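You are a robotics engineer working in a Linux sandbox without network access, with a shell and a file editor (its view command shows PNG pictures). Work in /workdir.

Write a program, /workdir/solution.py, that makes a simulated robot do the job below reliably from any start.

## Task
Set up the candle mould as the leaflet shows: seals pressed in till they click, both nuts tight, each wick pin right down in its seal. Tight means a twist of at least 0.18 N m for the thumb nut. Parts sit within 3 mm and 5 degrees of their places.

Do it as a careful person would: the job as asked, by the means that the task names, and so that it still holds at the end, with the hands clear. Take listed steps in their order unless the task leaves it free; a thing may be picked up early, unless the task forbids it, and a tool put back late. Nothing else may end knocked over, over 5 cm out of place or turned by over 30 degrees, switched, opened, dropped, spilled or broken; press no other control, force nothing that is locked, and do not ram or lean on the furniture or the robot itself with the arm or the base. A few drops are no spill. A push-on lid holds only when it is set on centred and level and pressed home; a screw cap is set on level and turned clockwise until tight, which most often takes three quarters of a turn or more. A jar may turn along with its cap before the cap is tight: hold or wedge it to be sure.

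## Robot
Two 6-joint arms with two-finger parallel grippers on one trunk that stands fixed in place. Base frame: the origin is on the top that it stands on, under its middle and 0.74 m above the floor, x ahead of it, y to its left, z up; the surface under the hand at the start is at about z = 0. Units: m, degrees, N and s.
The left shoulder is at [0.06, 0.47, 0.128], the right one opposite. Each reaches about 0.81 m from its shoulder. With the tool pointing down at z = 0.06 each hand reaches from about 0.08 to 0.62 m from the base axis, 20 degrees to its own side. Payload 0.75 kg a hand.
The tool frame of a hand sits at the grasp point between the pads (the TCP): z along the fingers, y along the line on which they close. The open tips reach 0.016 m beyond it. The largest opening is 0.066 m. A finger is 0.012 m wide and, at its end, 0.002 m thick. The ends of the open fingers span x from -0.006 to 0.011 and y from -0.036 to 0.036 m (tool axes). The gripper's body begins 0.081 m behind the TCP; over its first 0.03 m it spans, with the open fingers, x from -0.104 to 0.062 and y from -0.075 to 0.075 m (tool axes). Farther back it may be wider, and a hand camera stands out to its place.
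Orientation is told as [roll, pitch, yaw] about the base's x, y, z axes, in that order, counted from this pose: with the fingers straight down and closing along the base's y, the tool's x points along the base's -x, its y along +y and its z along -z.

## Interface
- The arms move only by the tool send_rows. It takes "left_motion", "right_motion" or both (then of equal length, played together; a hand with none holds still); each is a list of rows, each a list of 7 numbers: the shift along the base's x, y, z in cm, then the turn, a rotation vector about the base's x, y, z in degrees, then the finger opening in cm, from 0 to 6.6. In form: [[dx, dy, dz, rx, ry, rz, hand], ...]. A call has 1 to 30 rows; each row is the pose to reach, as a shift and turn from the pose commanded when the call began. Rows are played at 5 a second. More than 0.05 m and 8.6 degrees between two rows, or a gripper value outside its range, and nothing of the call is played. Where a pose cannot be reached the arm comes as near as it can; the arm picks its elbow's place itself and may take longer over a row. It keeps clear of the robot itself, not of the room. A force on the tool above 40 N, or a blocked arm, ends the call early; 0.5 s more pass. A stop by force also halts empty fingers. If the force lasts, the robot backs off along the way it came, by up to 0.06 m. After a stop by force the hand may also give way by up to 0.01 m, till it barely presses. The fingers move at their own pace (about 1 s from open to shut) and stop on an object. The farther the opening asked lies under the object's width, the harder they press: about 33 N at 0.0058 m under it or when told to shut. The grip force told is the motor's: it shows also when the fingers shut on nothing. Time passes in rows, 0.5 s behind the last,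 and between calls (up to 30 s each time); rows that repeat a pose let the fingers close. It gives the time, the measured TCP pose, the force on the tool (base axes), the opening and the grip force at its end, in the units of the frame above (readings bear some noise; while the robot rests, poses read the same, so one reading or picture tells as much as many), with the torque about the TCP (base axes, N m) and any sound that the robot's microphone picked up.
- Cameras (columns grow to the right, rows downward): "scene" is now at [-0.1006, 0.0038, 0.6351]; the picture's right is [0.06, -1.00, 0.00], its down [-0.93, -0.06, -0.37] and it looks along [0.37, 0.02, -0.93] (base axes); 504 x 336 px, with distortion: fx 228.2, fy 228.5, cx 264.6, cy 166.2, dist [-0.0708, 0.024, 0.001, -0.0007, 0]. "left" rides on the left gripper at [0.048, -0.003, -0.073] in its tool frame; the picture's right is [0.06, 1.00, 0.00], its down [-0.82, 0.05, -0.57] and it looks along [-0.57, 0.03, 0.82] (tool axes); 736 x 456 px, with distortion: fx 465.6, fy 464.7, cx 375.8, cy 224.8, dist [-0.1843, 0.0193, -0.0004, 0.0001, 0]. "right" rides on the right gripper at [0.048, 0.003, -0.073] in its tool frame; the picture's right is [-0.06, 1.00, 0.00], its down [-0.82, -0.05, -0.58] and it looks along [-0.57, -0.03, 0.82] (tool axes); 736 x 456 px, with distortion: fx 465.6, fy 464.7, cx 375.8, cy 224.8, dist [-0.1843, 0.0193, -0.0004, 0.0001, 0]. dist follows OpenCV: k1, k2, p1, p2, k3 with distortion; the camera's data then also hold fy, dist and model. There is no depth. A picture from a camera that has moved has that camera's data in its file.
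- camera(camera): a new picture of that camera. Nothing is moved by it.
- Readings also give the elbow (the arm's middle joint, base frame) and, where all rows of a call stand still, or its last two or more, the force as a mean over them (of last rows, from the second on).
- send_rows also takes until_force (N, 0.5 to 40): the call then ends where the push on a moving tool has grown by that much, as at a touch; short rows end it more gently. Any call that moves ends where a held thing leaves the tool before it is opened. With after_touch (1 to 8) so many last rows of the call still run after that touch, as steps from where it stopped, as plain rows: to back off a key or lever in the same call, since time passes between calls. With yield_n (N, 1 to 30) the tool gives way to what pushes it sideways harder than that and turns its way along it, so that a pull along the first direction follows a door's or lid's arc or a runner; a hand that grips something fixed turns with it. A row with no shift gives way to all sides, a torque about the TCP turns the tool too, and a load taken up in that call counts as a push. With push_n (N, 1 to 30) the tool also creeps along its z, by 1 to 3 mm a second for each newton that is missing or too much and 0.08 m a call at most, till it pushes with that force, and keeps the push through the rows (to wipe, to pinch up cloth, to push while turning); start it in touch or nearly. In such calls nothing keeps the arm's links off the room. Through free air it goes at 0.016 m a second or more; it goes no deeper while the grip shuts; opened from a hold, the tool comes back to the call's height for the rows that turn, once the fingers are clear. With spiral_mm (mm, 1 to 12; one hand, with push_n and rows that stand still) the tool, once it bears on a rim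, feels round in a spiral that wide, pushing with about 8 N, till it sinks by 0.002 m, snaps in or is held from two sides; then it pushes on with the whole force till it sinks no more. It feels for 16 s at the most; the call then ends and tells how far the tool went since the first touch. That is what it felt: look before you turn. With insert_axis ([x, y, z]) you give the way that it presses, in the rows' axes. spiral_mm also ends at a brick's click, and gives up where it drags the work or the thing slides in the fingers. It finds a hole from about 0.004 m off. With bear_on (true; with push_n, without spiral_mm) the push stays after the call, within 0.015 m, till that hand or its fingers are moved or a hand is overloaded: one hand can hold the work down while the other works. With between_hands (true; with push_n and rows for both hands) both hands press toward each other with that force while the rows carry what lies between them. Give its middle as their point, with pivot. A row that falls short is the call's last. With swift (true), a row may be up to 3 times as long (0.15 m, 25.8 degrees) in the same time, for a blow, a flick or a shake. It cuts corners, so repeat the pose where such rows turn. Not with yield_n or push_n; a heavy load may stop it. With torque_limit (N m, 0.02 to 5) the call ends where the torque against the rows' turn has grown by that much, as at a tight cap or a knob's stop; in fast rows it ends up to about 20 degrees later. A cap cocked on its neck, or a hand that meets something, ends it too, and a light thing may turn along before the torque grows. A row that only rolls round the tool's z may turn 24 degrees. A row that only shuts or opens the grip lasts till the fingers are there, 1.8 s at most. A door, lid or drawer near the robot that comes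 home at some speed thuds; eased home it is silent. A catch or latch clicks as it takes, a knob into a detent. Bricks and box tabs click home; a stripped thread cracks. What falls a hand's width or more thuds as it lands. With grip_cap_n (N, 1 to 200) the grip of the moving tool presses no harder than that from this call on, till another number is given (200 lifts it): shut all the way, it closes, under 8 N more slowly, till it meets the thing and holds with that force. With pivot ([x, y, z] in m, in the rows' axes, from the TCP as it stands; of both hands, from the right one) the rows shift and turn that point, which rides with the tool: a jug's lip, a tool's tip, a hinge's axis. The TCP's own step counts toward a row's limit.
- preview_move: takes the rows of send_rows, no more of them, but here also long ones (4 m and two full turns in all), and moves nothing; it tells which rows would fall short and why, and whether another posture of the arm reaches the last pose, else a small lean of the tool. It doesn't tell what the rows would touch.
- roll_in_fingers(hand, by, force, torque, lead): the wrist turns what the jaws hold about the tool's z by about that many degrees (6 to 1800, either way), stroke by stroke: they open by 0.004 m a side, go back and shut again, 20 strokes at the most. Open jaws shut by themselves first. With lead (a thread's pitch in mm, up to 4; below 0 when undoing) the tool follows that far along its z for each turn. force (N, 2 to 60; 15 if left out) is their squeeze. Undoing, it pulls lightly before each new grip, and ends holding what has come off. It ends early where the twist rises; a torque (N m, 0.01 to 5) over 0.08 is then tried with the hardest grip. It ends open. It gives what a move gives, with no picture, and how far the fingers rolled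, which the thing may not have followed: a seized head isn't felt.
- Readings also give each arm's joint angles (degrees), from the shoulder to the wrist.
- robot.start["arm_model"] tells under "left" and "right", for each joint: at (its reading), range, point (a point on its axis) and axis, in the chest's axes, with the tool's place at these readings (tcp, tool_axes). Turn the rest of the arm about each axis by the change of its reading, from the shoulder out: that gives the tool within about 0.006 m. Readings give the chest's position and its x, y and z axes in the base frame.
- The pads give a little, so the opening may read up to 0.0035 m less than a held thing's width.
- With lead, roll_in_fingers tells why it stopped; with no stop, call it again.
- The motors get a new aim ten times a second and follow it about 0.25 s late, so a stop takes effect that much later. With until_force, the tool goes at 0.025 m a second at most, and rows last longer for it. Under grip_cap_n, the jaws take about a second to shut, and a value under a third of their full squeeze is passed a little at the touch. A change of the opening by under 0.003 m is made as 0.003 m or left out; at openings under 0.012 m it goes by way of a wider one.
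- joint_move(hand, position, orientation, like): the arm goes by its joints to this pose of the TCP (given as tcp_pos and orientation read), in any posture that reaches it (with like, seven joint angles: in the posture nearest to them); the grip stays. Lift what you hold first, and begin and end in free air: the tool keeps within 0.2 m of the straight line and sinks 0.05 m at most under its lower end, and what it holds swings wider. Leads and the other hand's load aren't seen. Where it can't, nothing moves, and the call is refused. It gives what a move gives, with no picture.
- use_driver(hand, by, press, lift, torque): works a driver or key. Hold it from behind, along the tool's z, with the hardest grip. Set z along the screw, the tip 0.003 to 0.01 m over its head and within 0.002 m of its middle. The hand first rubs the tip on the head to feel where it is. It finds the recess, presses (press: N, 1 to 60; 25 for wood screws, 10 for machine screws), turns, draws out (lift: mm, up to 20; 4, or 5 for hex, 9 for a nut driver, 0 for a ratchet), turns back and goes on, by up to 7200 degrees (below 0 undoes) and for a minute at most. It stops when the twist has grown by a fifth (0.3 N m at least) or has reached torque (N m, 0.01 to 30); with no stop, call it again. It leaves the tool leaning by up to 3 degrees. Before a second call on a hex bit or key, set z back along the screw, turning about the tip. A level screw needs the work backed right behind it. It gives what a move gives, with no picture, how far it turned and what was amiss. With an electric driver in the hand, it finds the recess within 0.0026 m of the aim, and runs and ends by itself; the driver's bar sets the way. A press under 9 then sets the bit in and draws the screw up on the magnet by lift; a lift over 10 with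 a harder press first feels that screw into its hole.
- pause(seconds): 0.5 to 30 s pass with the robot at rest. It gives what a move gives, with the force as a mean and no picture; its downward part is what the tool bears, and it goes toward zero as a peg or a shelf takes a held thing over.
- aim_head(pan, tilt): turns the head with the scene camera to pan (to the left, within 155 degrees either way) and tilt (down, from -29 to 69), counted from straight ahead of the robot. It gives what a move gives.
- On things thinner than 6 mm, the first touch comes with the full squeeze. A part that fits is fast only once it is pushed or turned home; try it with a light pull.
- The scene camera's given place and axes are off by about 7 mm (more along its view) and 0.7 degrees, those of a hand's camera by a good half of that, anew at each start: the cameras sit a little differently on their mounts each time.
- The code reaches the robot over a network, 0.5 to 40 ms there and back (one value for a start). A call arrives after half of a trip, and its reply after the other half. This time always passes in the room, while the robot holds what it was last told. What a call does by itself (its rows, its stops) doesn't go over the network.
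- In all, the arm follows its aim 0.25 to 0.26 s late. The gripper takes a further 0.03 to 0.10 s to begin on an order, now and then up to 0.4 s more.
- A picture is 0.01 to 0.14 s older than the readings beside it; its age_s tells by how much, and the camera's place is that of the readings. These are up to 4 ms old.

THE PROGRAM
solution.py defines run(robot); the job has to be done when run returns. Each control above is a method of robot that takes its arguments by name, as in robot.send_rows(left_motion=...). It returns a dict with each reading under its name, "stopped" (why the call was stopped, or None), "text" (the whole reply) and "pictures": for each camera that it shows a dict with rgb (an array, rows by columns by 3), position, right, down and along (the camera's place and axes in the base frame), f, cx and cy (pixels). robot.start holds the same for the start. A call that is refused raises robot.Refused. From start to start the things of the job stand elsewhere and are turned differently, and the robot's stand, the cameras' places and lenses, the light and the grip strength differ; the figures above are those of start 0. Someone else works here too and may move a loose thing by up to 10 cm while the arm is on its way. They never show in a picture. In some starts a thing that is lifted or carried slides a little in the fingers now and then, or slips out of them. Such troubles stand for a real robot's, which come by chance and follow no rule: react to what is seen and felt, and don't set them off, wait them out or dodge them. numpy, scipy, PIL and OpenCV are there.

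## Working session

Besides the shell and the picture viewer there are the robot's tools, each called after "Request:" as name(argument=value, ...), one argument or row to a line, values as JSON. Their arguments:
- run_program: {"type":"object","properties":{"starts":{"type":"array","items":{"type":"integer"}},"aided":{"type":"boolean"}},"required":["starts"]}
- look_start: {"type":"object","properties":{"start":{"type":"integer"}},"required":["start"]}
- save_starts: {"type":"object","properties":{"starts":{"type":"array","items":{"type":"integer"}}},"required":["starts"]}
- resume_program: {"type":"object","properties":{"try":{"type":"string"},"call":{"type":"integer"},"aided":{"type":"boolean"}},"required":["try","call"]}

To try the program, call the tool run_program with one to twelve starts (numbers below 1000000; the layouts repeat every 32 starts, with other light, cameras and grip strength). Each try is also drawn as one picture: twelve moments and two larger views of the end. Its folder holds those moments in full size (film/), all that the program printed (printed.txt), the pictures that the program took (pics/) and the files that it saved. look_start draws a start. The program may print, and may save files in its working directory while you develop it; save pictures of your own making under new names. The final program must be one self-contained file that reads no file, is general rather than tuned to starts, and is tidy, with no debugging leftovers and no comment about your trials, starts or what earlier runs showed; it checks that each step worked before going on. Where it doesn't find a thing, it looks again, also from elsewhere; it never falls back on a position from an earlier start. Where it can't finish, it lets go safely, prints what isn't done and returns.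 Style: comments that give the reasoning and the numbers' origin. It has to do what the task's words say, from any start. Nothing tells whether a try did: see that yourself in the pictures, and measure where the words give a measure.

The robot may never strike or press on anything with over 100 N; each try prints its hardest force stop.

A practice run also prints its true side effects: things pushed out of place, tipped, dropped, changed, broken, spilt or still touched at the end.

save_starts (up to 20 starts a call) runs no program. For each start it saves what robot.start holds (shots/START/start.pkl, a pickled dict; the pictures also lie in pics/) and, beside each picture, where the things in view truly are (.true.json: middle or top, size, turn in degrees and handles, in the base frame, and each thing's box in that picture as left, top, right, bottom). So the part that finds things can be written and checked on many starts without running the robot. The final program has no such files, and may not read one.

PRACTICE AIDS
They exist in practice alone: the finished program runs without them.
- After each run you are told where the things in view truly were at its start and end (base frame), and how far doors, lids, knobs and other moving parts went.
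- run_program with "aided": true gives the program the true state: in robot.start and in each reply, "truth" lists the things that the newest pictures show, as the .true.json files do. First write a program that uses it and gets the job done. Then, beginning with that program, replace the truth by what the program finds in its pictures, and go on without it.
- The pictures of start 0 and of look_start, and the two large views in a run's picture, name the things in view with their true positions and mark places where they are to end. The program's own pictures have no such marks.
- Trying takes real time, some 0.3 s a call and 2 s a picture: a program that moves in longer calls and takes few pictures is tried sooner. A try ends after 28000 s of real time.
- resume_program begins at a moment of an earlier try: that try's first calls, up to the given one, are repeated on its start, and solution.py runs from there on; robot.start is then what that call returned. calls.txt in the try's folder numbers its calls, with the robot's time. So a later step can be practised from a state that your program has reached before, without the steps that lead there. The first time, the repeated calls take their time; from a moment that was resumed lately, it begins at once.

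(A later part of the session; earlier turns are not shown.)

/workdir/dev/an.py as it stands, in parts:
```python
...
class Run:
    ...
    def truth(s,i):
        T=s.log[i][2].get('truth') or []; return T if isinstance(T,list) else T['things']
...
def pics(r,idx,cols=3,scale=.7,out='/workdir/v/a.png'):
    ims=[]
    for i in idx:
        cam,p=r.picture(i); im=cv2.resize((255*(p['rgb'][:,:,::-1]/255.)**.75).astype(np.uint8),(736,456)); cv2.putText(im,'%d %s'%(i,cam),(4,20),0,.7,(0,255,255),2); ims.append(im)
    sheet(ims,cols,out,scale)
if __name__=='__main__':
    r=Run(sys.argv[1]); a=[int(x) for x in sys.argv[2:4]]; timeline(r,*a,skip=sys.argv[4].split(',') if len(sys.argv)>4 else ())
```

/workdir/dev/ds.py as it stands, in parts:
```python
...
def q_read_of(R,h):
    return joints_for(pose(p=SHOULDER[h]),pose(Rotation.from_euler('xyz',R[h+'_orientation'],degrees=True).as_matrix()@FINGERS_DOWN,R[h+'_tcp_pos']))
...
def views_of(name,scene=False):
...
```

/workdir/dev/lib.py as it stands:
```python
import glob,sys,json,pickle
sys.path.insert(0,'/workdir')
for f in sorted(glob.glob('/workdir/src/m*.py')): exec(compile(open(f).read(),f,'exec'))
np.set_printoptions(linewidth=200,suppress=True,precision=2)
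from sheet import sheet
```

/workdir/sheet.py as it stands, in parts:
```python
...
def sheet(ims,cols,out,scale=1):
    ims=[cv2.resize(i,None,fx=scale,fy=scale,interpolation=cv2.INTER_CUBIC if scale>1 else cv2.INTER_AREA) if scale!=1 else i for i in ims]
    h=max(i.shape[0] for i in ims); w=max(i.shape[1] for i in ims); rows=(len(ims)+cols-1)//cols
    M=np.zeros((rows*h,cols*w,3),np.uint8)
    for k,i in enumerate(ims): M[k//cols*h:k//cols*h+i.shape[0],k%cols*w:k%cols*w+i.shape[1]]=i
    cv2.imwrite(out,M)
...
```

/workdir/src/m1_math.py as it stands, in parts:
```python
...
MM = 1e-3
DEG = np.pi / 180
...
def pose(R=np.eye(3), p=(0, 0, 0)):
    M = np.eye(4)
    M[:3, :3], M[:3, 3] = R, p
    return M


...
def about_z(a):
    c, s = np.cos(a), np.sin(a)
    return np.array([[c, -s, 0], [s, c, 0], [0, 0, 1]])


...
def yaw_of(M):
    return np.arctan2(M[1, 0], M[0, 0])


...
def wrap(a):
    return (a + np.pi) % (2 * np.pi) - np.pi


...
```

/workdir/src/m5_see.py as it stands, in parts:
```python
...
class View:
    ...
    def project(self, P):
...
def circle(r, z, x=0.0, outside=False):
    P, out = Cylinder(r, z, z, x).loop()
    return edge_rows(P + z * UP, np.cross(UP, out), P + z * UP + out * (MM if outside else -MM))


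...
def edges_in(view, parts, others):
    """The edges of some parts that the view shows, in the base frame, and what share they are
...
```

```bash
cd /workdir/dev; python3 an.py 027_start12 250 480 settle,wrench | cut -c1-170 | head -90
```

```text
250 490s measure bridge flip 0 sup 0.97 n 92 moved (-0.6 -0.2 -0.7|-0.0 0.0 -0.1) err [-0.5 -0.3 -0.7] tilt 0.0/0
250 490s measure bridge flip 3 sup 0.74 n 92 moved (-0.6 -0.4 -0.6|-0.0 0.0 179.9) err [-0.6 -0.4 -0.6] tilt 0.0/0
253 495s grip bridge short 0.8 F 33
256 501s grasp sup 0.96 n 76 (0.1 0.3 -0.1|0.1 -0.1 -0.2) err [ 0.9  0.2 -0. ] tilt 0.3/0
256 501s grasp sup 0.96 n 76 (0.1 0.3 -0.0|0.2 -0.1 -0.2) err [ 0.9  0.2 -0. ] tilt 0.3/0
256 501s local sup 0.98 n 22 (-2.5 -0.5 0.4|-0.0 0.0 0.1)
257 501s gone 0.43 w 0.04 (2.5 -0.3 0.0|-0.0 -0.0 -2.3)
262 509s stage 21 (-1.8 0.5 0.2|-0.1 0.1 0.3) [8.1, 17.2, 3.9] 
263 512s stage 0 (-2.1 0.5 -0.4|-0.1 0.2 0.2) [-0.4, 0.1, 14.7] 
268 519s mould (-0.3 -3.6 0.5|0.0 -0.0 0.1) sup 0.70 n 161
268 519s seated bridge sup 0.50 n 78 (0.7 0.2 -0.3|-0.0 0.0 0.0)
== 274 519s plan nut cost 1.4 True right 0 [ 0.3  -0.13  0.15]
276 529s measure nut flip 0 sup 0.78 n 75 moved (-1.0 0.4 0.4|0.0 0.0 0.0) err [-1.1  0.6  0.4] tilt 0.0/0
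279 534s grip nut short 1.2 F 33
282 541s grasp sup 0.68 n 52 (0.6 0.7 -0.1|-0.4 0.3 0.0) err [-0.6 -0.8  0.9] tilt 0.8/0
282 541s grasp sup 0.70 n 53 (0.8 0.8 -0.5|-0.3 1.5 0.0) err [-0.8 -1.   1.3] tilt 1.8/0
282 541s local sup 0.65 n 83 (0.2 3.2 0.6|0.0 -0.0 0.1)
284 545s stage 0 (0.6 0.7 2.6|0.3 -0.1 0.1) [3.5, 4.1, 16.6] 
== 286 546s plan nut cost 0.9 True right 0 [ 0.3  -0.13  0.15]
288 548s grasp sup 0.58 n 53 (-0.2 0.0 0.2|0.1 0.7 -0.0) err [-0.8 -0.4  0.3] tilt 0.8/5
288 548s grasp sup 0.74 n 51 (0.3 0.1 -0.8|0.3 5.7 -0.0) err [-1.4 -0.8  1.3] tilt 5.8/5
288 548s local sup 0.46 n 95 (3.0 1.1 0.1|-0.0 0.0 0.8)
293 557s stage 0 (2.0 0.6 3.3|0.3 -0.3 0.1) [1.6, 1.5, 13.9] 
297 566s mould (0.4 0.4 0.5|-0.0 0.0 0.1) sup 0.69 n 247
== 299 570s plan nut cost 0.9 True right 0 [ 0.3  -0.13  0.15]
301 573s grasp sup 0.51 n 51 (-1.0 0.0 1.4|0.1 0.6 -0.0) err [ 0.1 -0.1 -0.5] tilt 0.9/7
301 573s grasp sup 0.79 n 51 (0.1 -0.0 -0.4|-0.5 7.5 0.1) err [-1.  -1.1  1.3] tilt 7.8/7
301 573s local sup 0.32 n 82 (3.0 -0.3 0.4|0.0 0.0 0.7)
302 573s gone 0.48 w 0.03 (8.6 -0.4 0.0|-0.0 -0.0 -0.3)
307 582s stage 0 (0.1 1.0 3.8|0.2 -0.3 0.3) [-0.9, -1.9, 11.0] 
== 309 583s plan nut cost 0.9 True right 0 [ 0.3  -0.13  0.15]
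311 585s grasp sup 0.75 n 51 (-0.4 -0.0 0.4|0.2 1.0 -0.1) err [-1.  -1.3  0.1] tilt 1.4/2
311 585s grasp sup 0.81 n 51 (0.0 -0.0 -0.3|0.4 2.7 -0.1) err [-1.5 -1.7  0.7] tilt 3.1/2
311 585s local sup 0.48 n 74 (-0.1 -0.2 0.1|-0.0 -0.0 -0.3)
315 592s stage 0 (0.3 -0.4 -1.4|-0.1 -0.0 0.1) [2.7, 2.0, 6.4] 
316 596s first [-0.18 -1.44 -6.13] [-0.23, 0.2, 0.06]
318 598s pull [ 0.02 -0.09  0.32] [0.1, -0.8, -14.2]
328 614s stroke True z 147.0 turn 308 [0.17, -0.06, 0.04] 0.0264
337 631s stroke True z 146.0 turn 308 [0.05, -0.09, 0.01] 0.0268
344 645s stroke True z 144.9 turn 308 [-0.21, 0.08, 0.04] 0.0268
352 661s stroke True z 143.8 turn 308 [0.05, -0.19, 0.01] 0.0264
359 674s stroke True z 142.8 turn 308 [-0.27, 0.05, 0.05] 0.0264
365 686s stroke True z 141.7 turn 307 [-0.17, -0.11, 0.06] 0.0264
372 699s stroke True z 140.6 turn 307 [0.35, -0.27, 0.06] 0.0264
379 712s stroke False z 140.2 turn 116 [-0.31, 0.07, -0.05] 0.0268
391 725s mould (1.2 -0.5 1.5|-0.1 -0.0 -1.0) sup 0.54 n 218
391 725s seated nut sup 0.77 n 75 (-0.1 0.6 -0.9|-0.0 0.0 0.0)
== 393 725s plan nut cost 8.6 False right 0 [0.2  0.01 0.  ]
395 735s measure nut flip 0 sup 0.85 n 75 moved (-0.4 -1.2 0.6|-0.0 0.0 0.0) err [-1.1 -0.2  0.6] tilt 0.0/0
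401 744s grip nut short 1.2 F 33
405 758s grasp sup 0.78 n 65 (0.3 2.0 -0.2|-0.3 0.7 0.1) err [1.7 1.  1.3] tilt 1.0/2
405 758s grasp sup 0.78 n 59 (0.2 2.1 -0.2|-0.1 1.8 0.1) err [1.8 1.  1.4] tilt 0.6/2
410 768s stage 0 (0.2 2.0 1.4|0.3 1.5 0.6) [0.8, 2.8, 6.2] 
== 417 781s plan nut cost 1.8 True left 0 [0.3  0.06 0.15]
420 788s measure nut flip 0 sup 0.78 n 75 moved (-4.0 2.6 0.7|-0.0 0.0 -0.0) err [0.5 0.5 0.7] tilt 0.0/0
426 798s grip nut short 1.2 F 33
429 805s grasp sup 0.71 n 54 (-0.6 -0.3 -0.4|-0.2 0.5 -0.0) err [-0.6  1.   0.4] tilt 0.6/0
429 805s grasp sup 0.72 n 53 (-0.3 -0.3 -0.9|-0.3 1.7 -0.0) err [-0.8  1.3  0.8] tilt 1.8/0
429 805s local sup 0.62 n 71 (-0.7 -0.0 0.7|-0.0 -0.0 1.0)
434 814s stage 0 (-0.3 1.4 -1.1|0.5 0.2 -0.3) [-3.4, 6.0, 5.1] 
435 817s first [-2.65  3.57 -2.01] [-0.11, -0.22, 0.06]
437 820s pull [ 0.  -0.   0.2] [5.7, -8.2, -8.8]
448 839s stroke True z 147.6 turn 308 [0.27, -0.16, 0.05] 0.0268
457 856s stroke True z 146.5 turn 308 [0.05, -0.06, 0.06] 0.0264
464 869s stroke True z 145.5 turn 308 [0.25, 0.18, 0.06] 0.0264
473 886s stroke True z 144.4 turn 308 [0.19, 0.22, 0.04] 0.0268
480 900s stroke True z 143.3 turn 308 [0.45, 0.04, 0.04] 0.0268
```

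```bash
cd /workdir/dev; python3 -c "
from an import *
r=Run('027_start12'); pics(r,[250,256,268,282,429,596],2,1.0)"
```

```text
(no output)
```

View /workdir/v/a.png

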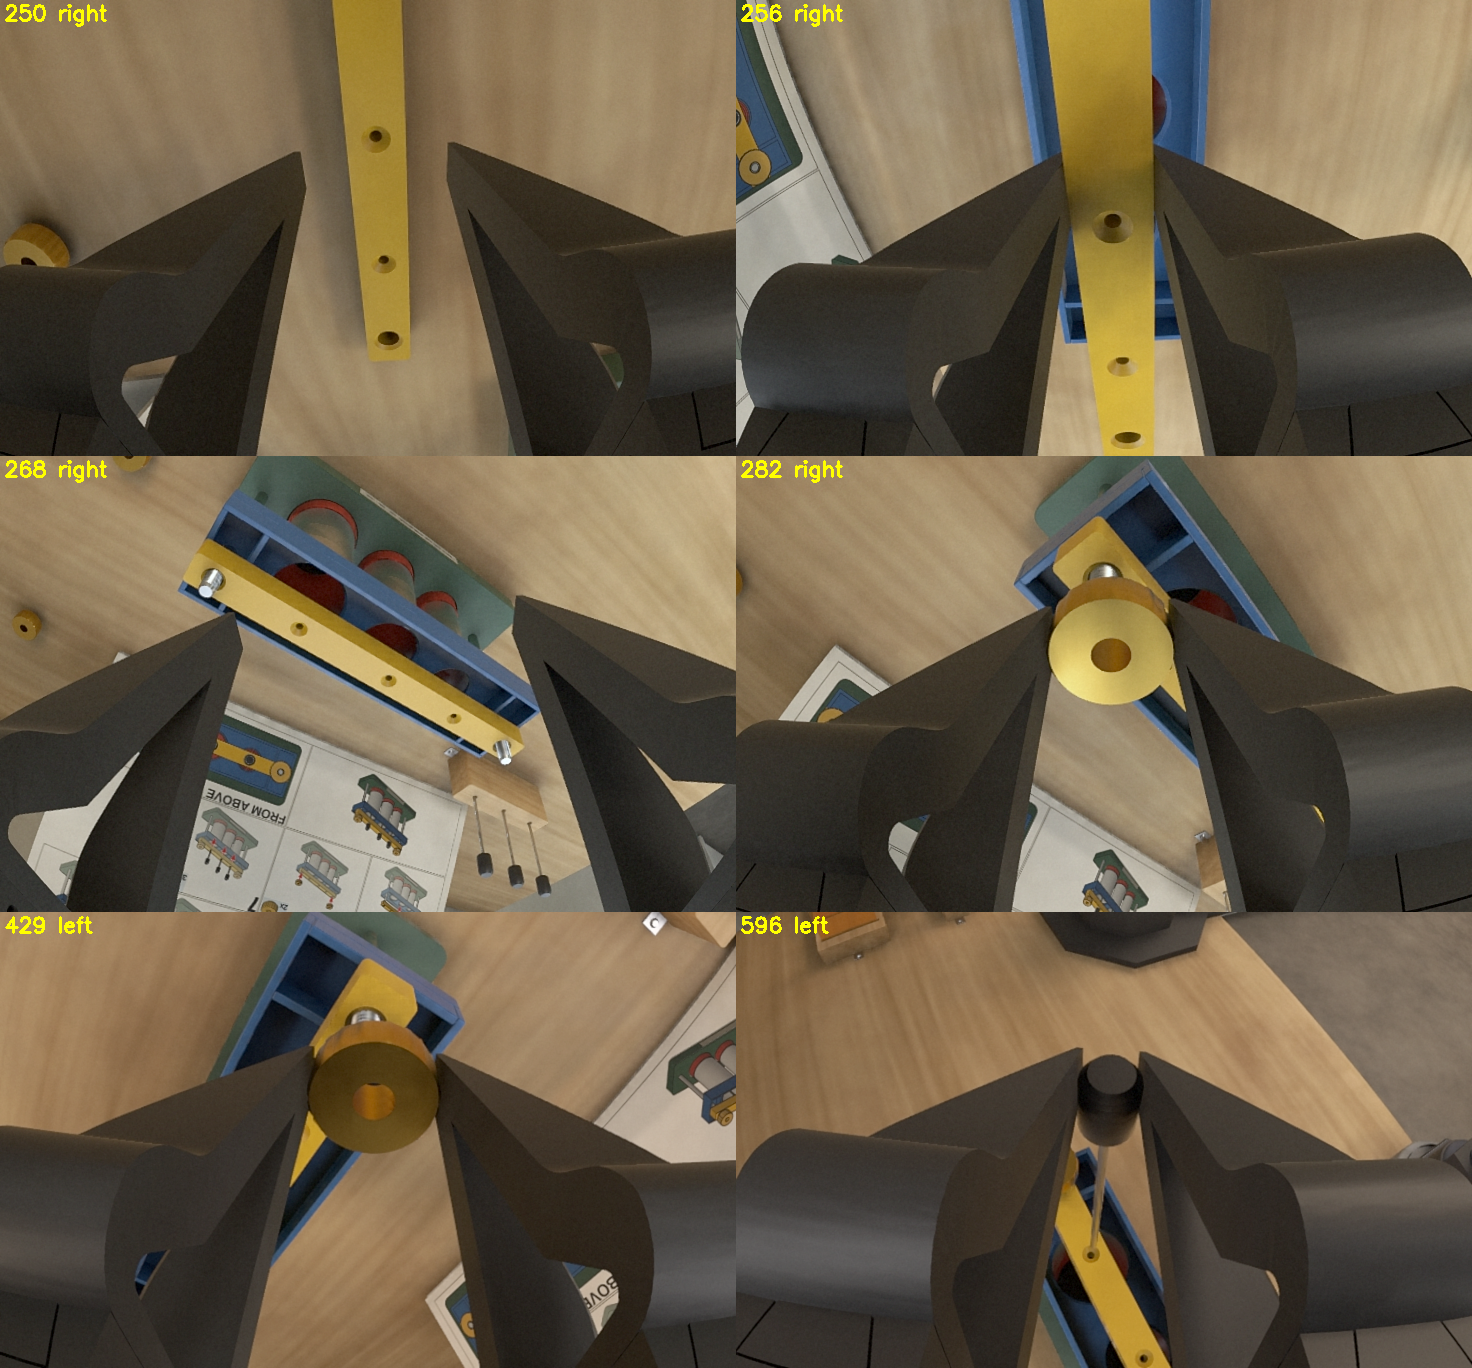

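```bash
cd /workdir/dev; cat > o1.py <<'E'
from ds import *
def overlay(v,parts,others,zoom=2,crop=None):
    im=cv2.resize((255*(v.rgb[:,:,::-1]/255.)**.75).astype(np.uint8),None,fx=zoom,fy=zoom,interpolation=cv2.INTER_CUBIC)
    e,_=edges_in(v,parts,others); pts=[]
    for cue,rows in e:
        uv=v.project(rows[:,:3]); pts.append(uv)
        for p in (uv+.5)*zoom-.5: cv2.circle(im,(int(p[0]*4),int(p[1]*4)),5,{'any':(255,0,255),'dark':(0,0,255)}.get(cue,(0,255,0)),-1,cv2.LINE_AA,2)
    if crop:
        c=np.vstack(pts).mean(0)*zoom if crop is True else np.array(crop)*zoom
        x,y=int(np.clip(c[0]-368,0,im.shape[1]-736)),int(np.clip(c[1]-228,0,im.shape[0]-456)); im=im[y:y+456,x:x+736]
    cv2.putText(im,str(v.i),(4,20),0,.7,(0,255,255),2)
    return im
if __name__=='__main__':
    want=[int(x) for x in sys.argv[2].split(',')]; ims=[]
    for v,P in views_of(sys.argv[1]):
        if v.i in want:
            for p in P:
                if p.kind in('pan','bridge') and abs(wrap(yaw_of(p.pose)+np.pi/2))>2: p.pose=p.pose@pose(about_z(np.pi))
            print(v.i,[(p.name,(p.pose[:3,3]/MM).round(1).tolist(),round(yaw_of(p.pose)/DEG,1)) for p in P if p.placed or p.held or p.kind=='base'])
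            ims.append(overlay(v,[p for p in P if p.placed or p.held or p.kind=='base'],P,2,True))
    sheet(ims,2,'/workdir/v/a.png',1)
E
python3 o1.py 027_start12 268,282,391,429,577,596
```

```text
268 [('small tube', [300.7, 23.5, 31.0], np.float64(75.7)), ('medium tube', [300.4, -25.5, 31.0], np.float64(-116.3)), ('large tube', [300.1, -82.5, 31.0], np.float64(-55.3)), ('pan', [300.4, -32.5, 101.0], np.float64(-90.3)), ('bridge', [301.4, -32.6, 123.0], np.float64(-90.3)), ('small seal', [300.7, 23.5, 15.0], np.float64(-4.3)), ('medium seal', [300.4, -25.5, 15.0], np.float64(72.7)), ('large seal', [300.1, -82.5, 15.0], np.float64(-140.3)), ('base', [300.3, -32.5, 0.0], np.float64(-90.3))]
282 [('small tube', [300.7, 23.5, 31.0], np.float64(75.7)), ('medium tube', [300.4, -25.5, 31.0], np.float64(-116.3)), ('large tube', [300.1, -82.5, 31.0], np.float64(-55.3)), ('pan', [300.4, -32.5, 101.0], np.float64(-90.3)), ('bridge', [301.4, -32.6, 123.0], np.float64(-90.3)), ('small seal', [300.7, 23.5, 15.0], np.float64(-4.3)), ('medium seal', [300.4, -25.5, 15.0], np.float64(72.7)), ('large seal', [300.1, -82.5, 15.0], np.float64(-140.3)), ('nut', [297.8, -129.5, 165.0], np.float64(-11.3)), ('base', [300.3, -32.5, 0.0], np.float64(-90.3))]
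391 [('small tube', [300.7, 23.5, 31.0], np.float64(75.7)), ('medium tube', [300.4, -25.5, 31.0], np.float64(-115.3)), ('large tube', [299.1, -82.5, 31.0], np.float64(-55.3)), ('pan', [299.3, -33.5, 101.0], np.float64(-90.3)), ('bridge', [300.3, -33.5, 123.0], np.float64(-90.3)), ('small seal', [300.7, 23.5, 15.0], np.float64(-4.3)), ('medium seal', [300.4, -25.5, 15.0], np.float64(72.7)), ('large seal', [299.1, -82.5, 15.0], np.float64(-140.3)), ('nut', [298.8, -130.5, 139.0], np.float64(108.7)), ('base', [300.3, -32.5, 0.0], np.float64(-90.3))]
429 [('small tube', [300.7, 23.5, 31.0], np.float64(75.7)), ('medium tube', [300.4, -25.5, 31.0], np.float64(-115.3)), ('large tube', [299.1, -82.5, 31.0], np.float64(-55.3)), ('pan', [299.3, -33.5, 101.0], np.float64(-90.3)), ('bridge', [300.3, -33.5, 123.0], np.float64(-90.3)), ('small seal', [300.7, 23.5, 15.0], np.float64(-4.3)), ('medium seal', [300.4, -25.5, 15.0], np.float64(72.7)), ('large seal', [299.1, -82.5, 15.0], np.float64(-140.3)), ('nut', [298.8, -130.5, 139.0], np.float64(108.7)), ('nut', [303.9, 64.4, 166.0], np.float64(-149.3)), ('base', [300.3, -32.5, 0.0], np.float64(-90.3))]
577 [('small tube', [300.7, 23.5, 31.0], np.float64(75.7)), ('medium tube', [300.4, -25.5, 31.0], np.float64(-115.3)), ('large tube', [299.1, -82.5, 31.0], np.float64(-56.3)), ('pan', [300.3, -33.5, 101.0], np.float64(-90.3)), ('bridge', [300.4, -32.5, 123.0], np.float64(-90.3)), ('small seal', [300.7, 23.5, 15.0], np.float64(-4.3)), ('medium seal', [300.4, -25.5, 15.0], np.float64(72.7)), ('large seal', [299.1, -82.5, 15.0], np.float64(-141.3)), ('nut', [298.8, -130.5, 139.0], np.float64(115.7)), ('nut', [300.9, 65.5, 139.0], np.float64(-149.3)), ('base', [300.3, -32.5, 0.0], np.float64(-90.3))]
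596 [('small tube', [300.7, 23.5, 31.0], np.float64(75.7)), ('medium tube', [300.4, -25.5, 31.0], np.float64(-115.3)), ('large tube', [299.1, -82.5, 31.0], np.float64(-56.3)), ('pan', [300.3, -33.5, 101.0], np.float64(-90.3)), ('bridge', [300.4, -32.5, 123.0], np.float64(-90.3)), ('pin', [299.1, -83.5, 161.5], np.float64(148.7)), ('small seal', [300.7, 23.5, 15.0], np.float64(-4.3)), ('medium seal', [300.4, -25.5, 15.0], np.float64(72.7)), ('large seal', [299.1, -82.5, 15.0], np.float64(-141.3)), ('nut', [298.8, -130.5, 139.0], np.float64(115.7)), ('nut', [300.9, 65.5, 139.0], np.float64(-149.3)), ('base', [300.3, -32.5, 0.0], np.float64(-90.3))]
```

View /workdir/v/a.png

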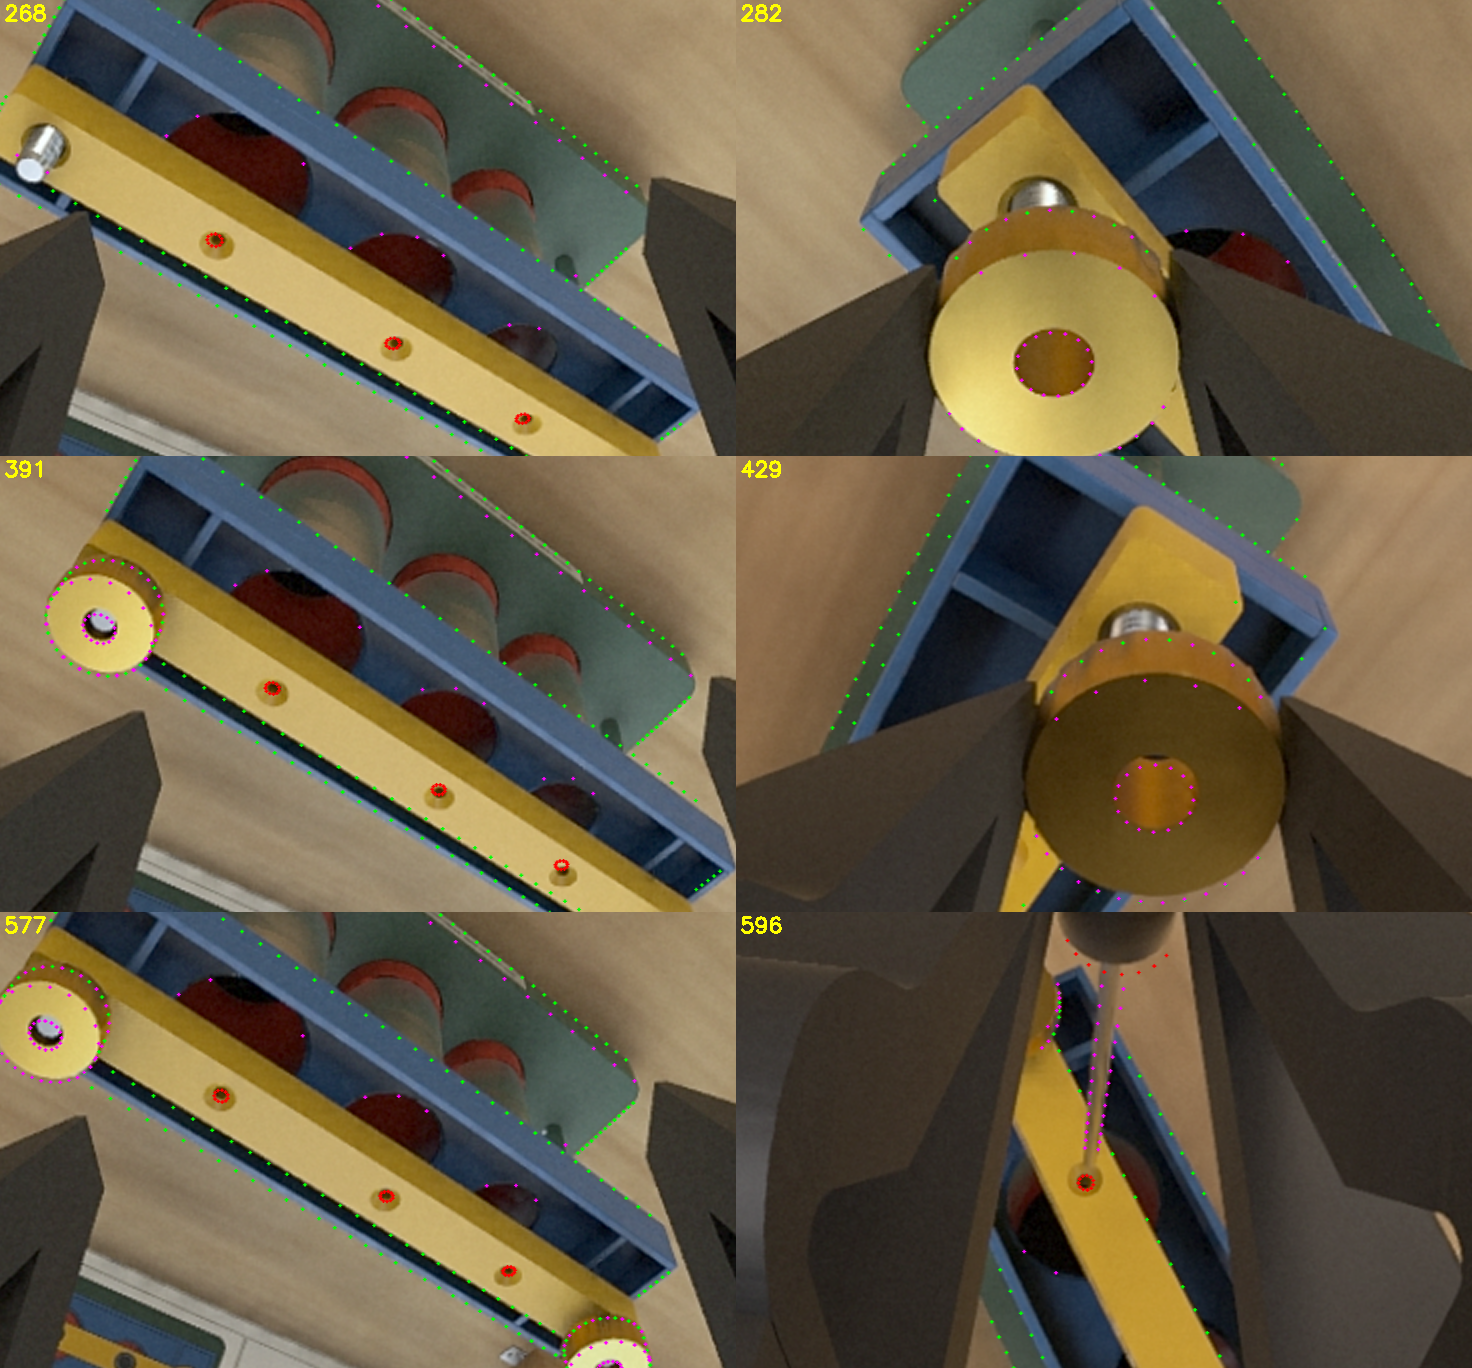

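```bash
cd /workdir; ls runs/027_start12 | head -20; cat runs/027_start12/printed.txt | head -30; for f in runs/027_start12/*.txt runs/027_start12/*.json; do echo $f; wc $f; done; cd dev; python3 an.py 027_start12 590 640 | cut -c1-150; python3 - <<'E'
from an import *
r=Run('027_start12')
for t in r.truth(577):
    if 'nut' in t['name'] or 'base' in t['name']: print(t)
print(r.log[571][2].keys())
E
```

```text
calls.txt
film
film.png
log.pkl
pics
printed.txt
solution.py
trace.txt
large tube: the fingers did not close on the large tube
large tube: the large tube was not where it had been seen
  [473] heard pop
  [514] heard pop
  [537] heard pop
  [551] heard pop
  [561] heard pop
Stopped: the pin could not be put in. Not done: pin, pin, pin.
real 2035 cpu 122 calls 705
runs/027_start12/calls.txt
  704  2816 15408 runs/027_start12/calls.txt
runs/027_start12/printed.txt
  9  57 295 runs/027_start12/printed.txt
runs/027_start12/trace.txt
  28  269 2228 runs/027_start12/trace.txt
runs/027_start12/*.json
590 1036s settle 3 (0.0 -0.8 -4.2|0.2 0.1 -0.9)
591 1037s grip pin short 1.6 F 33
596 1052s grasp sup 0.91 n 42 (0.5 -0.6 -1.0|0.0 -0.4 0.0) err [-0.1 -1.   1.7] tilt 0.6/2
596 1052s grasp sup 0.87 n 42 (-0.7 -0.6 1.4|0.1 -3.6 0.2) err [ 0.9  0.5 -0.5] tilt 2.7/2
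596 1052s local sup 0.80 n 73 (1.6 0.5 -0.3|-0.0 0.0 0.1)
600 1059s settle 3 (3.2 1.0 -2.8|0.2 -1.3 -1.1)
601 1061s stage 91 (0.5 -1.2 6.5|-0.3 1.1 1.2) [0.3, 1.4, 3.6] 
== 603 1062s plan pin cost 0.7 True left -60 [ 0.3  -0.08  0.04]
605 1064s grasp sup 0.88 n 42 (0.0 -0.0 0.0|-0.1 -0.1 -0.1) err [ 0.2 -0.5  1.2] tilt 1.2/1
605 1064s grasp sup 0.90 n 42 (-1.0 0.0 1.8|0.0 -2.4 0.0) err [ 0.9  0.6 -0.5] tilt 1.6/1
605 1064s local sup 0.80 n 67 (1.5 0.7 -0.2|-0.0 0.0 0.1)
609 1071s settle 3 (1.8 1.7 -0.7|0.1 -1.3 -1.1)
610 1072s stage 91 (1.3 -1.3 8.8|-0.6 0.8 1.2) [7.5, -10.6, -0.1] 
614 1081s mould (-0.5 0.2 -0.2|0.0 -0.0 0.4) sup 0.65 n 359
== 616 1085s plan pin cost 0.7 True left -60 [ 0.3  -0.08  0.04]
618 1089s grasp sup 0.89 n 41 (-0.3 -0.0 -0.1|-0.0 -0.1 -0.1) err [ 0.5 -0.4  1.8] tilt 1.1/1
618 1089s grasp sup 0.88 n 42 (-1.3 0.1 1.7|0.0 -2.2 0.0) err [1.  0.5 0.2] tilt 1.4/1
618 1089s local sup 0.79 n 69 (1.5 0.7 -0.0|-0.0 0.0 -0.0)
622 1096s settle 3 (0.6 2.9 -7.8|0.6 -1.0 -1.1)
623 1098s stage 91 (1.1 -1.1 8.6|-0.7 0.8 1.2) [12.2, -14.9, 2.5] 
== 625 1100s plan pin cost 0.7 True left -60 [ 0.3  -0.08  0.04]
627 1101s grasp sup 0.89 n 41 (-0.0 0.0 0.1|-0.0 -0.1 -0.1) err [ 0.6 -0.4  1.7] tilt 0.9/1
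627 1101s grasp sup 0.87 n 42 (-0.6 0.0 1.2|-0.0 -1.4 -0.0) err [1.  0.2 0.8] tilt 0.8/1
627 1101s local sup 0.80 n 68 (1.5 0.6 -0.2|-0.0 0.0 -0.0)
631 1108s settle 3 (2.8 1.3 -0.6|-0.0 -1.3 -1.1)
632 1110s stage 91 (1.2 -1.6 -1.0|0.0 1.2 1.1) [8.0, -7.8, 4.3] 
633 1112s stage 69 (0.5 -0.4 9.7|-0.6 0.8 0.9) [12.4, -14.2, 1.5] 
637 1122s mould (-0.4 0.0 -0.2|0.0 -0.0 0.2) sup 0.63 n 357
== 639 1126s plan pin cost 0.6 True left -60 [ 0.3  -0.08  0.04]
{'name': 'thumb nut', 'centre': [0.304, -0.128, 0.146], 'size': [0.028, 0.028, 0.016], 'yaw': 116.0, 'tilt': 0, 'foot_top_z': [0.138, 0.154]}
{'name': 'thumb nut', 'centre': [0.305, 0.068, 0.147], 'size': [0.028, 0.028, 0.016], 'yaw': -149.0, 'tilt': 0, 'foot_top_z': [0.139, 0.155]}
{'name': 'mould base', 'centre': [0.305, -0.03, 0.076], 'size': [0.23, 0.08, 0.152], 'yaw': -90.0, 'tilt': 0, 'foot_top_z': [0.0, 0.152]}
dict_keys(['stopped', 'time', 'left_tcp_pos', 'left_orientation', 'left_force', 'left_torque', 'left_opening', 'left_grip_force', 'left_joint angles', 'left_elbow', 'right_tcp_pos', 'right_orientation', 'right_force', 'right_torque', 'right_opening', 'right_grip_force', 'right_joint angles', 'right_elbow', "left joints allow a turn about the tool's z of", 'chest position', 'chest axes', 'head pan, tilt', 'truth', 'pictures'])wc: 'runs/027_start12/*.json': No such file or directory
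```

```bash
cd /workdir/dev; python3 - <<'E'
from ds import *
r=Run('027_start12')
for i in list(range(586,612))+list(range(627,635)):
    name,k,R=r.log[i]
    if 'time' not in R or name=='camera': print(i,name); continue
    last=k['left_motion'][-1] if 'left_motion' in k else None
    print(i,name[:6],(q_read_of(R,'left')/DEG).round(2),R['left_joint angles'],len(k.get('left_motion',[])),np.round(last,2) if last else '',[ (a,b) for a,b in R.items() if 'reach' in a or 'short' in a])
E
```

```text
586 send_r [-50.36  -3.09 123.13  77.18  44.08  72.94] [50.4, -3.0, 0.0, 123.0, -77.1, 44.1, -73.0] 2 [0.02 0.25 0.02 0.   0.   0.28 3.  ] []
587 send_r [-50.45   2.17 126.97  86.14  43.29  60.33] [50.4, 2.2, 0.0, 127.0, -86.3, 43.2, -60.3] 10 [-0.01  0.03 -4.53 -0.13  0.06  0.22  3.  ] []
588 send_r [-50.33   2.2  127.35  85.87  42.62  60.56] [50.3, 2.2, 0.0, 127.3, -85.9, 42.6, -60.6] 6 [-0.03  0.02  0.07 -0.21  0.28 -0.36  3.  ] []
589 send_r [-50.17   2.23 127.29  86.21  42.62  60.08] [50.2, 2.2, 0.0, 127.4, -86.3, 42.6, -60.0] 6 [ 0.01 -0.    0.02 -0.   -0.03  0.01  3.  ] []
590 send_r [-50.17   2.23 127.4   86.1   42.46  60.28] [50.2, 2.2, 0.0, 127.5, -86.3, 42.4, -60.1] 6 [ 0.   -0.    0.01 -0.01 -0.05  0.03  3.  ] []
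591 send_r [-50.13   2.19 127.5   86.6   42.35  59.9 ] [50.2, 2.2, 0.0, 127.5, -86.6, 42.4, -59.9] 2 [0. 0. 0. 0. 0. 0. 0.] []
592 send_r [-50.28  -2.75 123.03  77.41  44.48  72.26] [50.3, -2.8, 0.0, 123.0, -77.4, 44.6, -72.3] 8 [ 0.16 -0.09  5.7  -1.02 -1.41  0.48  0.  ] []
593 send_r [-54.23   1.65  97.55  21.05  65.9   11.79] [54.2, 1.7, 0.0, 97.5, -21.1, 65.9, -11.8] 20 [ -6.89  -7.12   0.7  -74.42  26.7   74.91   0.  ] []
594 send_r [-48.63  19.07  65.26 -46.11  76.04 -89.17] [48.6, 19.0, 0.0, 65.3, 46.2, 76.0, 89.1] 20 [ -6.42 -17.61   9.75 -32.1   78.2  106.29   0.  ] []
595 send_r [ -49.4    33.91   47.59  -58.58   76.43 -109.8 ] [49.4, 34.0, 0.0, 47.5, 58.6, 76.5, 109.7] 9 [ 0.74 -6.29  1.61 -3.31 22.08  8.06  0.  ] []
596 camera
597 send_r [ -49.22   33.59   51.02  -59.54   74.86 -107.48] [49.2, 33.5, 0.0, 51.1, 59.6, 74.8, 107.4] 6 [ 0.39  0.1  -1.23 -0.27  0.21  0.43  0.  ] []
598 send_r [ -49.25   33.41   51.8   -59.72   74.69 -106.85] [49.2, 33.4, 0.0, 51.8, 59.7, 74.7, 106.8] 6 [-0.29 -0.07 -0.38  0.37  0.04 -0.4   0.  ] []
599 send_r [ -49.25   33.35   52.04  -59.89   74.67 -106.64] [49.2, 33.4, 0.0, 52.0, 59.9, 74.7, 106.6] 6 [ 0.02 -0.02 -0.18  0.05  0.05  0.08  0.  ] []
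600 send_r [ -49.27   33.3    52.21  -59.83   74.64 -106.67] [49.3, 33.3, 0.0, 52.2, 59.8, 74.6, 106.7] 6 [ 0.01 -0.01 -0.06  0.02  0.02  0.03  0.  ] []
601 send_r [ -49.27   33.32   53.72  -60.14   73.66 -105.21] [49.3, 33.3, 0.0, 53.7, 60.2, 73.7, 105.2] 6 [ 0.36 -0.39 -2.39  1.02  0.86  0.08  0.  ] []
602 send_r [ -49.28   33.87   48.3   -59.42   76.15 -109.25] [49.3, 33.8, 0.0, 48.5, 59.5, 76.1, 109.1] 4 [-0.07  0.04  2.78 -0.4  -0.29 -0.26  0.  ] []
603 preview_move
604 send_r [ -49.41   33.68   48.93  -59.29   75.88 -109.04] [49.4, 33.8, 0.0, 48.8, 59.3, 75.9, 109.0] 4 [-0.49  0.32  1.35 -1.08 -0.69  0.05  0.  ] []
605 camera
606 send_r [ -49.14   33.69   51.6   -59.81   74.61 -106.6 ] [49.1, 33.7, 0.0, 51.5, 59.8, 74.6, 106.6] 5 [ 0.8  -0.2  -2.91  1.33  0.93  0.4   0.  ] []
607 send_r [ -49.29   33.77   51.68  -59.64   74.74 -106.94] [49.3, 33.7, 0.0, 51.8, 59.7, 74.7, 106.9] 6 [-0.35 -0.06  0.06  0.   -0.02 -0.51  0.  ] []
608 send_r [ -49.12   33.64   51.19  -59.79   74.79 -106.83] [49.1, 33.7, 0.0, 51.1, 59.8, 74.9, 106.8] 6 [ 0.31  0.07  0.5  -0.54 -0.47  0.25  0.  ] []
609 send_r [ -49.2    33.67   51.96  -59.87   74.64 -106.53] [49.2, 33.7, 0.0, 51.8, 59.9, 74.7, 106.5] 6 [-0.32 -0.05 -0.58  0.62  0.54 -0.24  0.  ] []
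610 send_r [ -49.2    33.22   53.54  -60.18   73.62 -104.93] [49.2, 33.2, 0.0, 53.6, 60.2, 73.6, 104.9] 6 [-0.18  0.24  0.55 -1.39 -1.19  0.26  0.  ] []
611 send_r [ -49.22   33.82   48.34  -59.4    75.85 -109.04] [49.2, 33.8, 0.0, 48.4, 59.5, 75.8, 109.0] 4 [ 0.22 -0.3   1.05  0.92  0.84 -0.26  0.  ] []
627 camera
628 send_r [ -49.28   33.59   51.31  -60.09   74.63 -106.75] [49.3, 33.6, 0.0, 51.4, 60.1, 74.6, 106.7] 5 [ 0.7  -0.35 -2.85  1.22  1.11  0.3   0.  ] []
629 send_r [ -49.32   33.68   51.85  -60.03   74.54 -106.65] [49.3, 33.6, 0.0, 52.0, 60.1, 74.4, 106.5] 6 [-0.34 -0.01 -0.08  0.17 -0.13 -0.44  0.  ] []
630 send_r [ -49.37   33.55   51.55  -59.87   74.38 -106.56] [49.3, 33.6, 0.0, 51.5, 59.9, 74.5, 106.5] 6 [ 0.05 -0.06  0.6  -0.65 -0.56 -0.03  0.  ] []
631 send_r [ -49.42   33.61   52.07  -59.92   74.38 -106.47] [49.4, 33.6, 0.0, 52.2, 60.0, 74.4, 106.3] 6 [-0.05  0.07 -0.6   0.63  0.55  0.05  0.  ] []
632 send_r [ -49.38   33.63   54.55  -60.42   73.08 -104.14] [49.4, 33.6, 0.0, 54.5, 60.5, 73.0, 104.1] 6 [ 0.13 -0.09 -1.12 -0.06 -0.06  0.21  0.  ] []
633 send_r [ -49.31   33.11   57.8   -61.52   71.61 -100.91] [49.3, 33.1, 0.0, 57.9, 61.6, 71.5, 100.8] 9 [-0.24  0.23 -0.47 -1.38 -0.95  0.06  0.  ] []
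634 send_r [ -49.36   33.58   48.89  -59.58   75.34 -108.93] [49.4, 33.6, 0.0, 48.9, 59.6, 75.4, 108.9] 7 [ 0.17 -0.21  3.2   1.02  0.7  -0.33  0.  ] []
```

```bash
cd /workdir/dev; python3 - <<'E'
from ds import *
for n in ['027_start12','027_start7','027_start1','027_start4','017_start3','016_start3','018_start3','019_start3']:
    try: r=Run(n)
    except Exception as e: print(n,e); continue
    out=[]
    for i,(name,k,R) in enumerate(r.log):
        for x in r.notes:
            if x[0]==i and x[1]=='plan': out.append('<%s>'%x[2])
            if x[0]==i and x[1]=='stroke': out.append('s%d'%(x[4]/DEG))
        if R.get('heard'): out.append('%d:%s'%(i,R['heard']))
    print(n,' '.join(out)); print()
E
grep -n -i "roll_in" x*.py | head
```

```text
027_start12 <small seal> 74:snap <medium seal> 102:snap <large seal> 127:snap <small tube> <medium tube> <large tube> <large tube> <large tube> <pan> <bridge> <nut> <nut> <nut> <nut> s308 s307 s307 s307 s307 s307 s307 s115 <nut> <nut> s307 s307 s307 s307 473:pop s307 s307 s6 514:pop 515:snap s58 536:snap 537:pop 550:snap 551:pop s7 561:pop 562:snap <pin> <pin> <pin> <pin> <pin> <pin> <pin> <pin> <pin> <pin>

027_start7 <small seal> 65:snap <medium seal> 86:snap <large seal> 109:snap <small tube> <medium tube> <large tube> <pan> <bridge> <bridge> <nut> s307 s307 s308 s307 s307 s307 s307 321:pop 322:snap s75 <nut>

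027_start1 <small seal> <small seal> <small seal> 93:snap <medium seal> 116:snap <large seal> 140:snap <small tube> <medium tube> <large tube> <pan> <bridge> <bridge> <bridge> <nut> 331:thud

027_start4 <small seal> 76:snap <medium seal> 105:snap <large seal> 129:snap <small tube> <medium tube> <large tube> <pan> <pan> <pan> <pan>

017_start3 too many values to unpack (expected 2)
016_start3 too many values to unpack (expected 2)
018_start3 too many values to unpack (expected 2)
019_start3 too many values to unpack (expected 2)
x6.py:13:        r=x.link.call('roll_in_fingers',hand=a.hand,by=by,force=15,torque=.25,lead=1.25); x.say(a,'rolled',B.tool); x.truth('thumb',a.hand)
```

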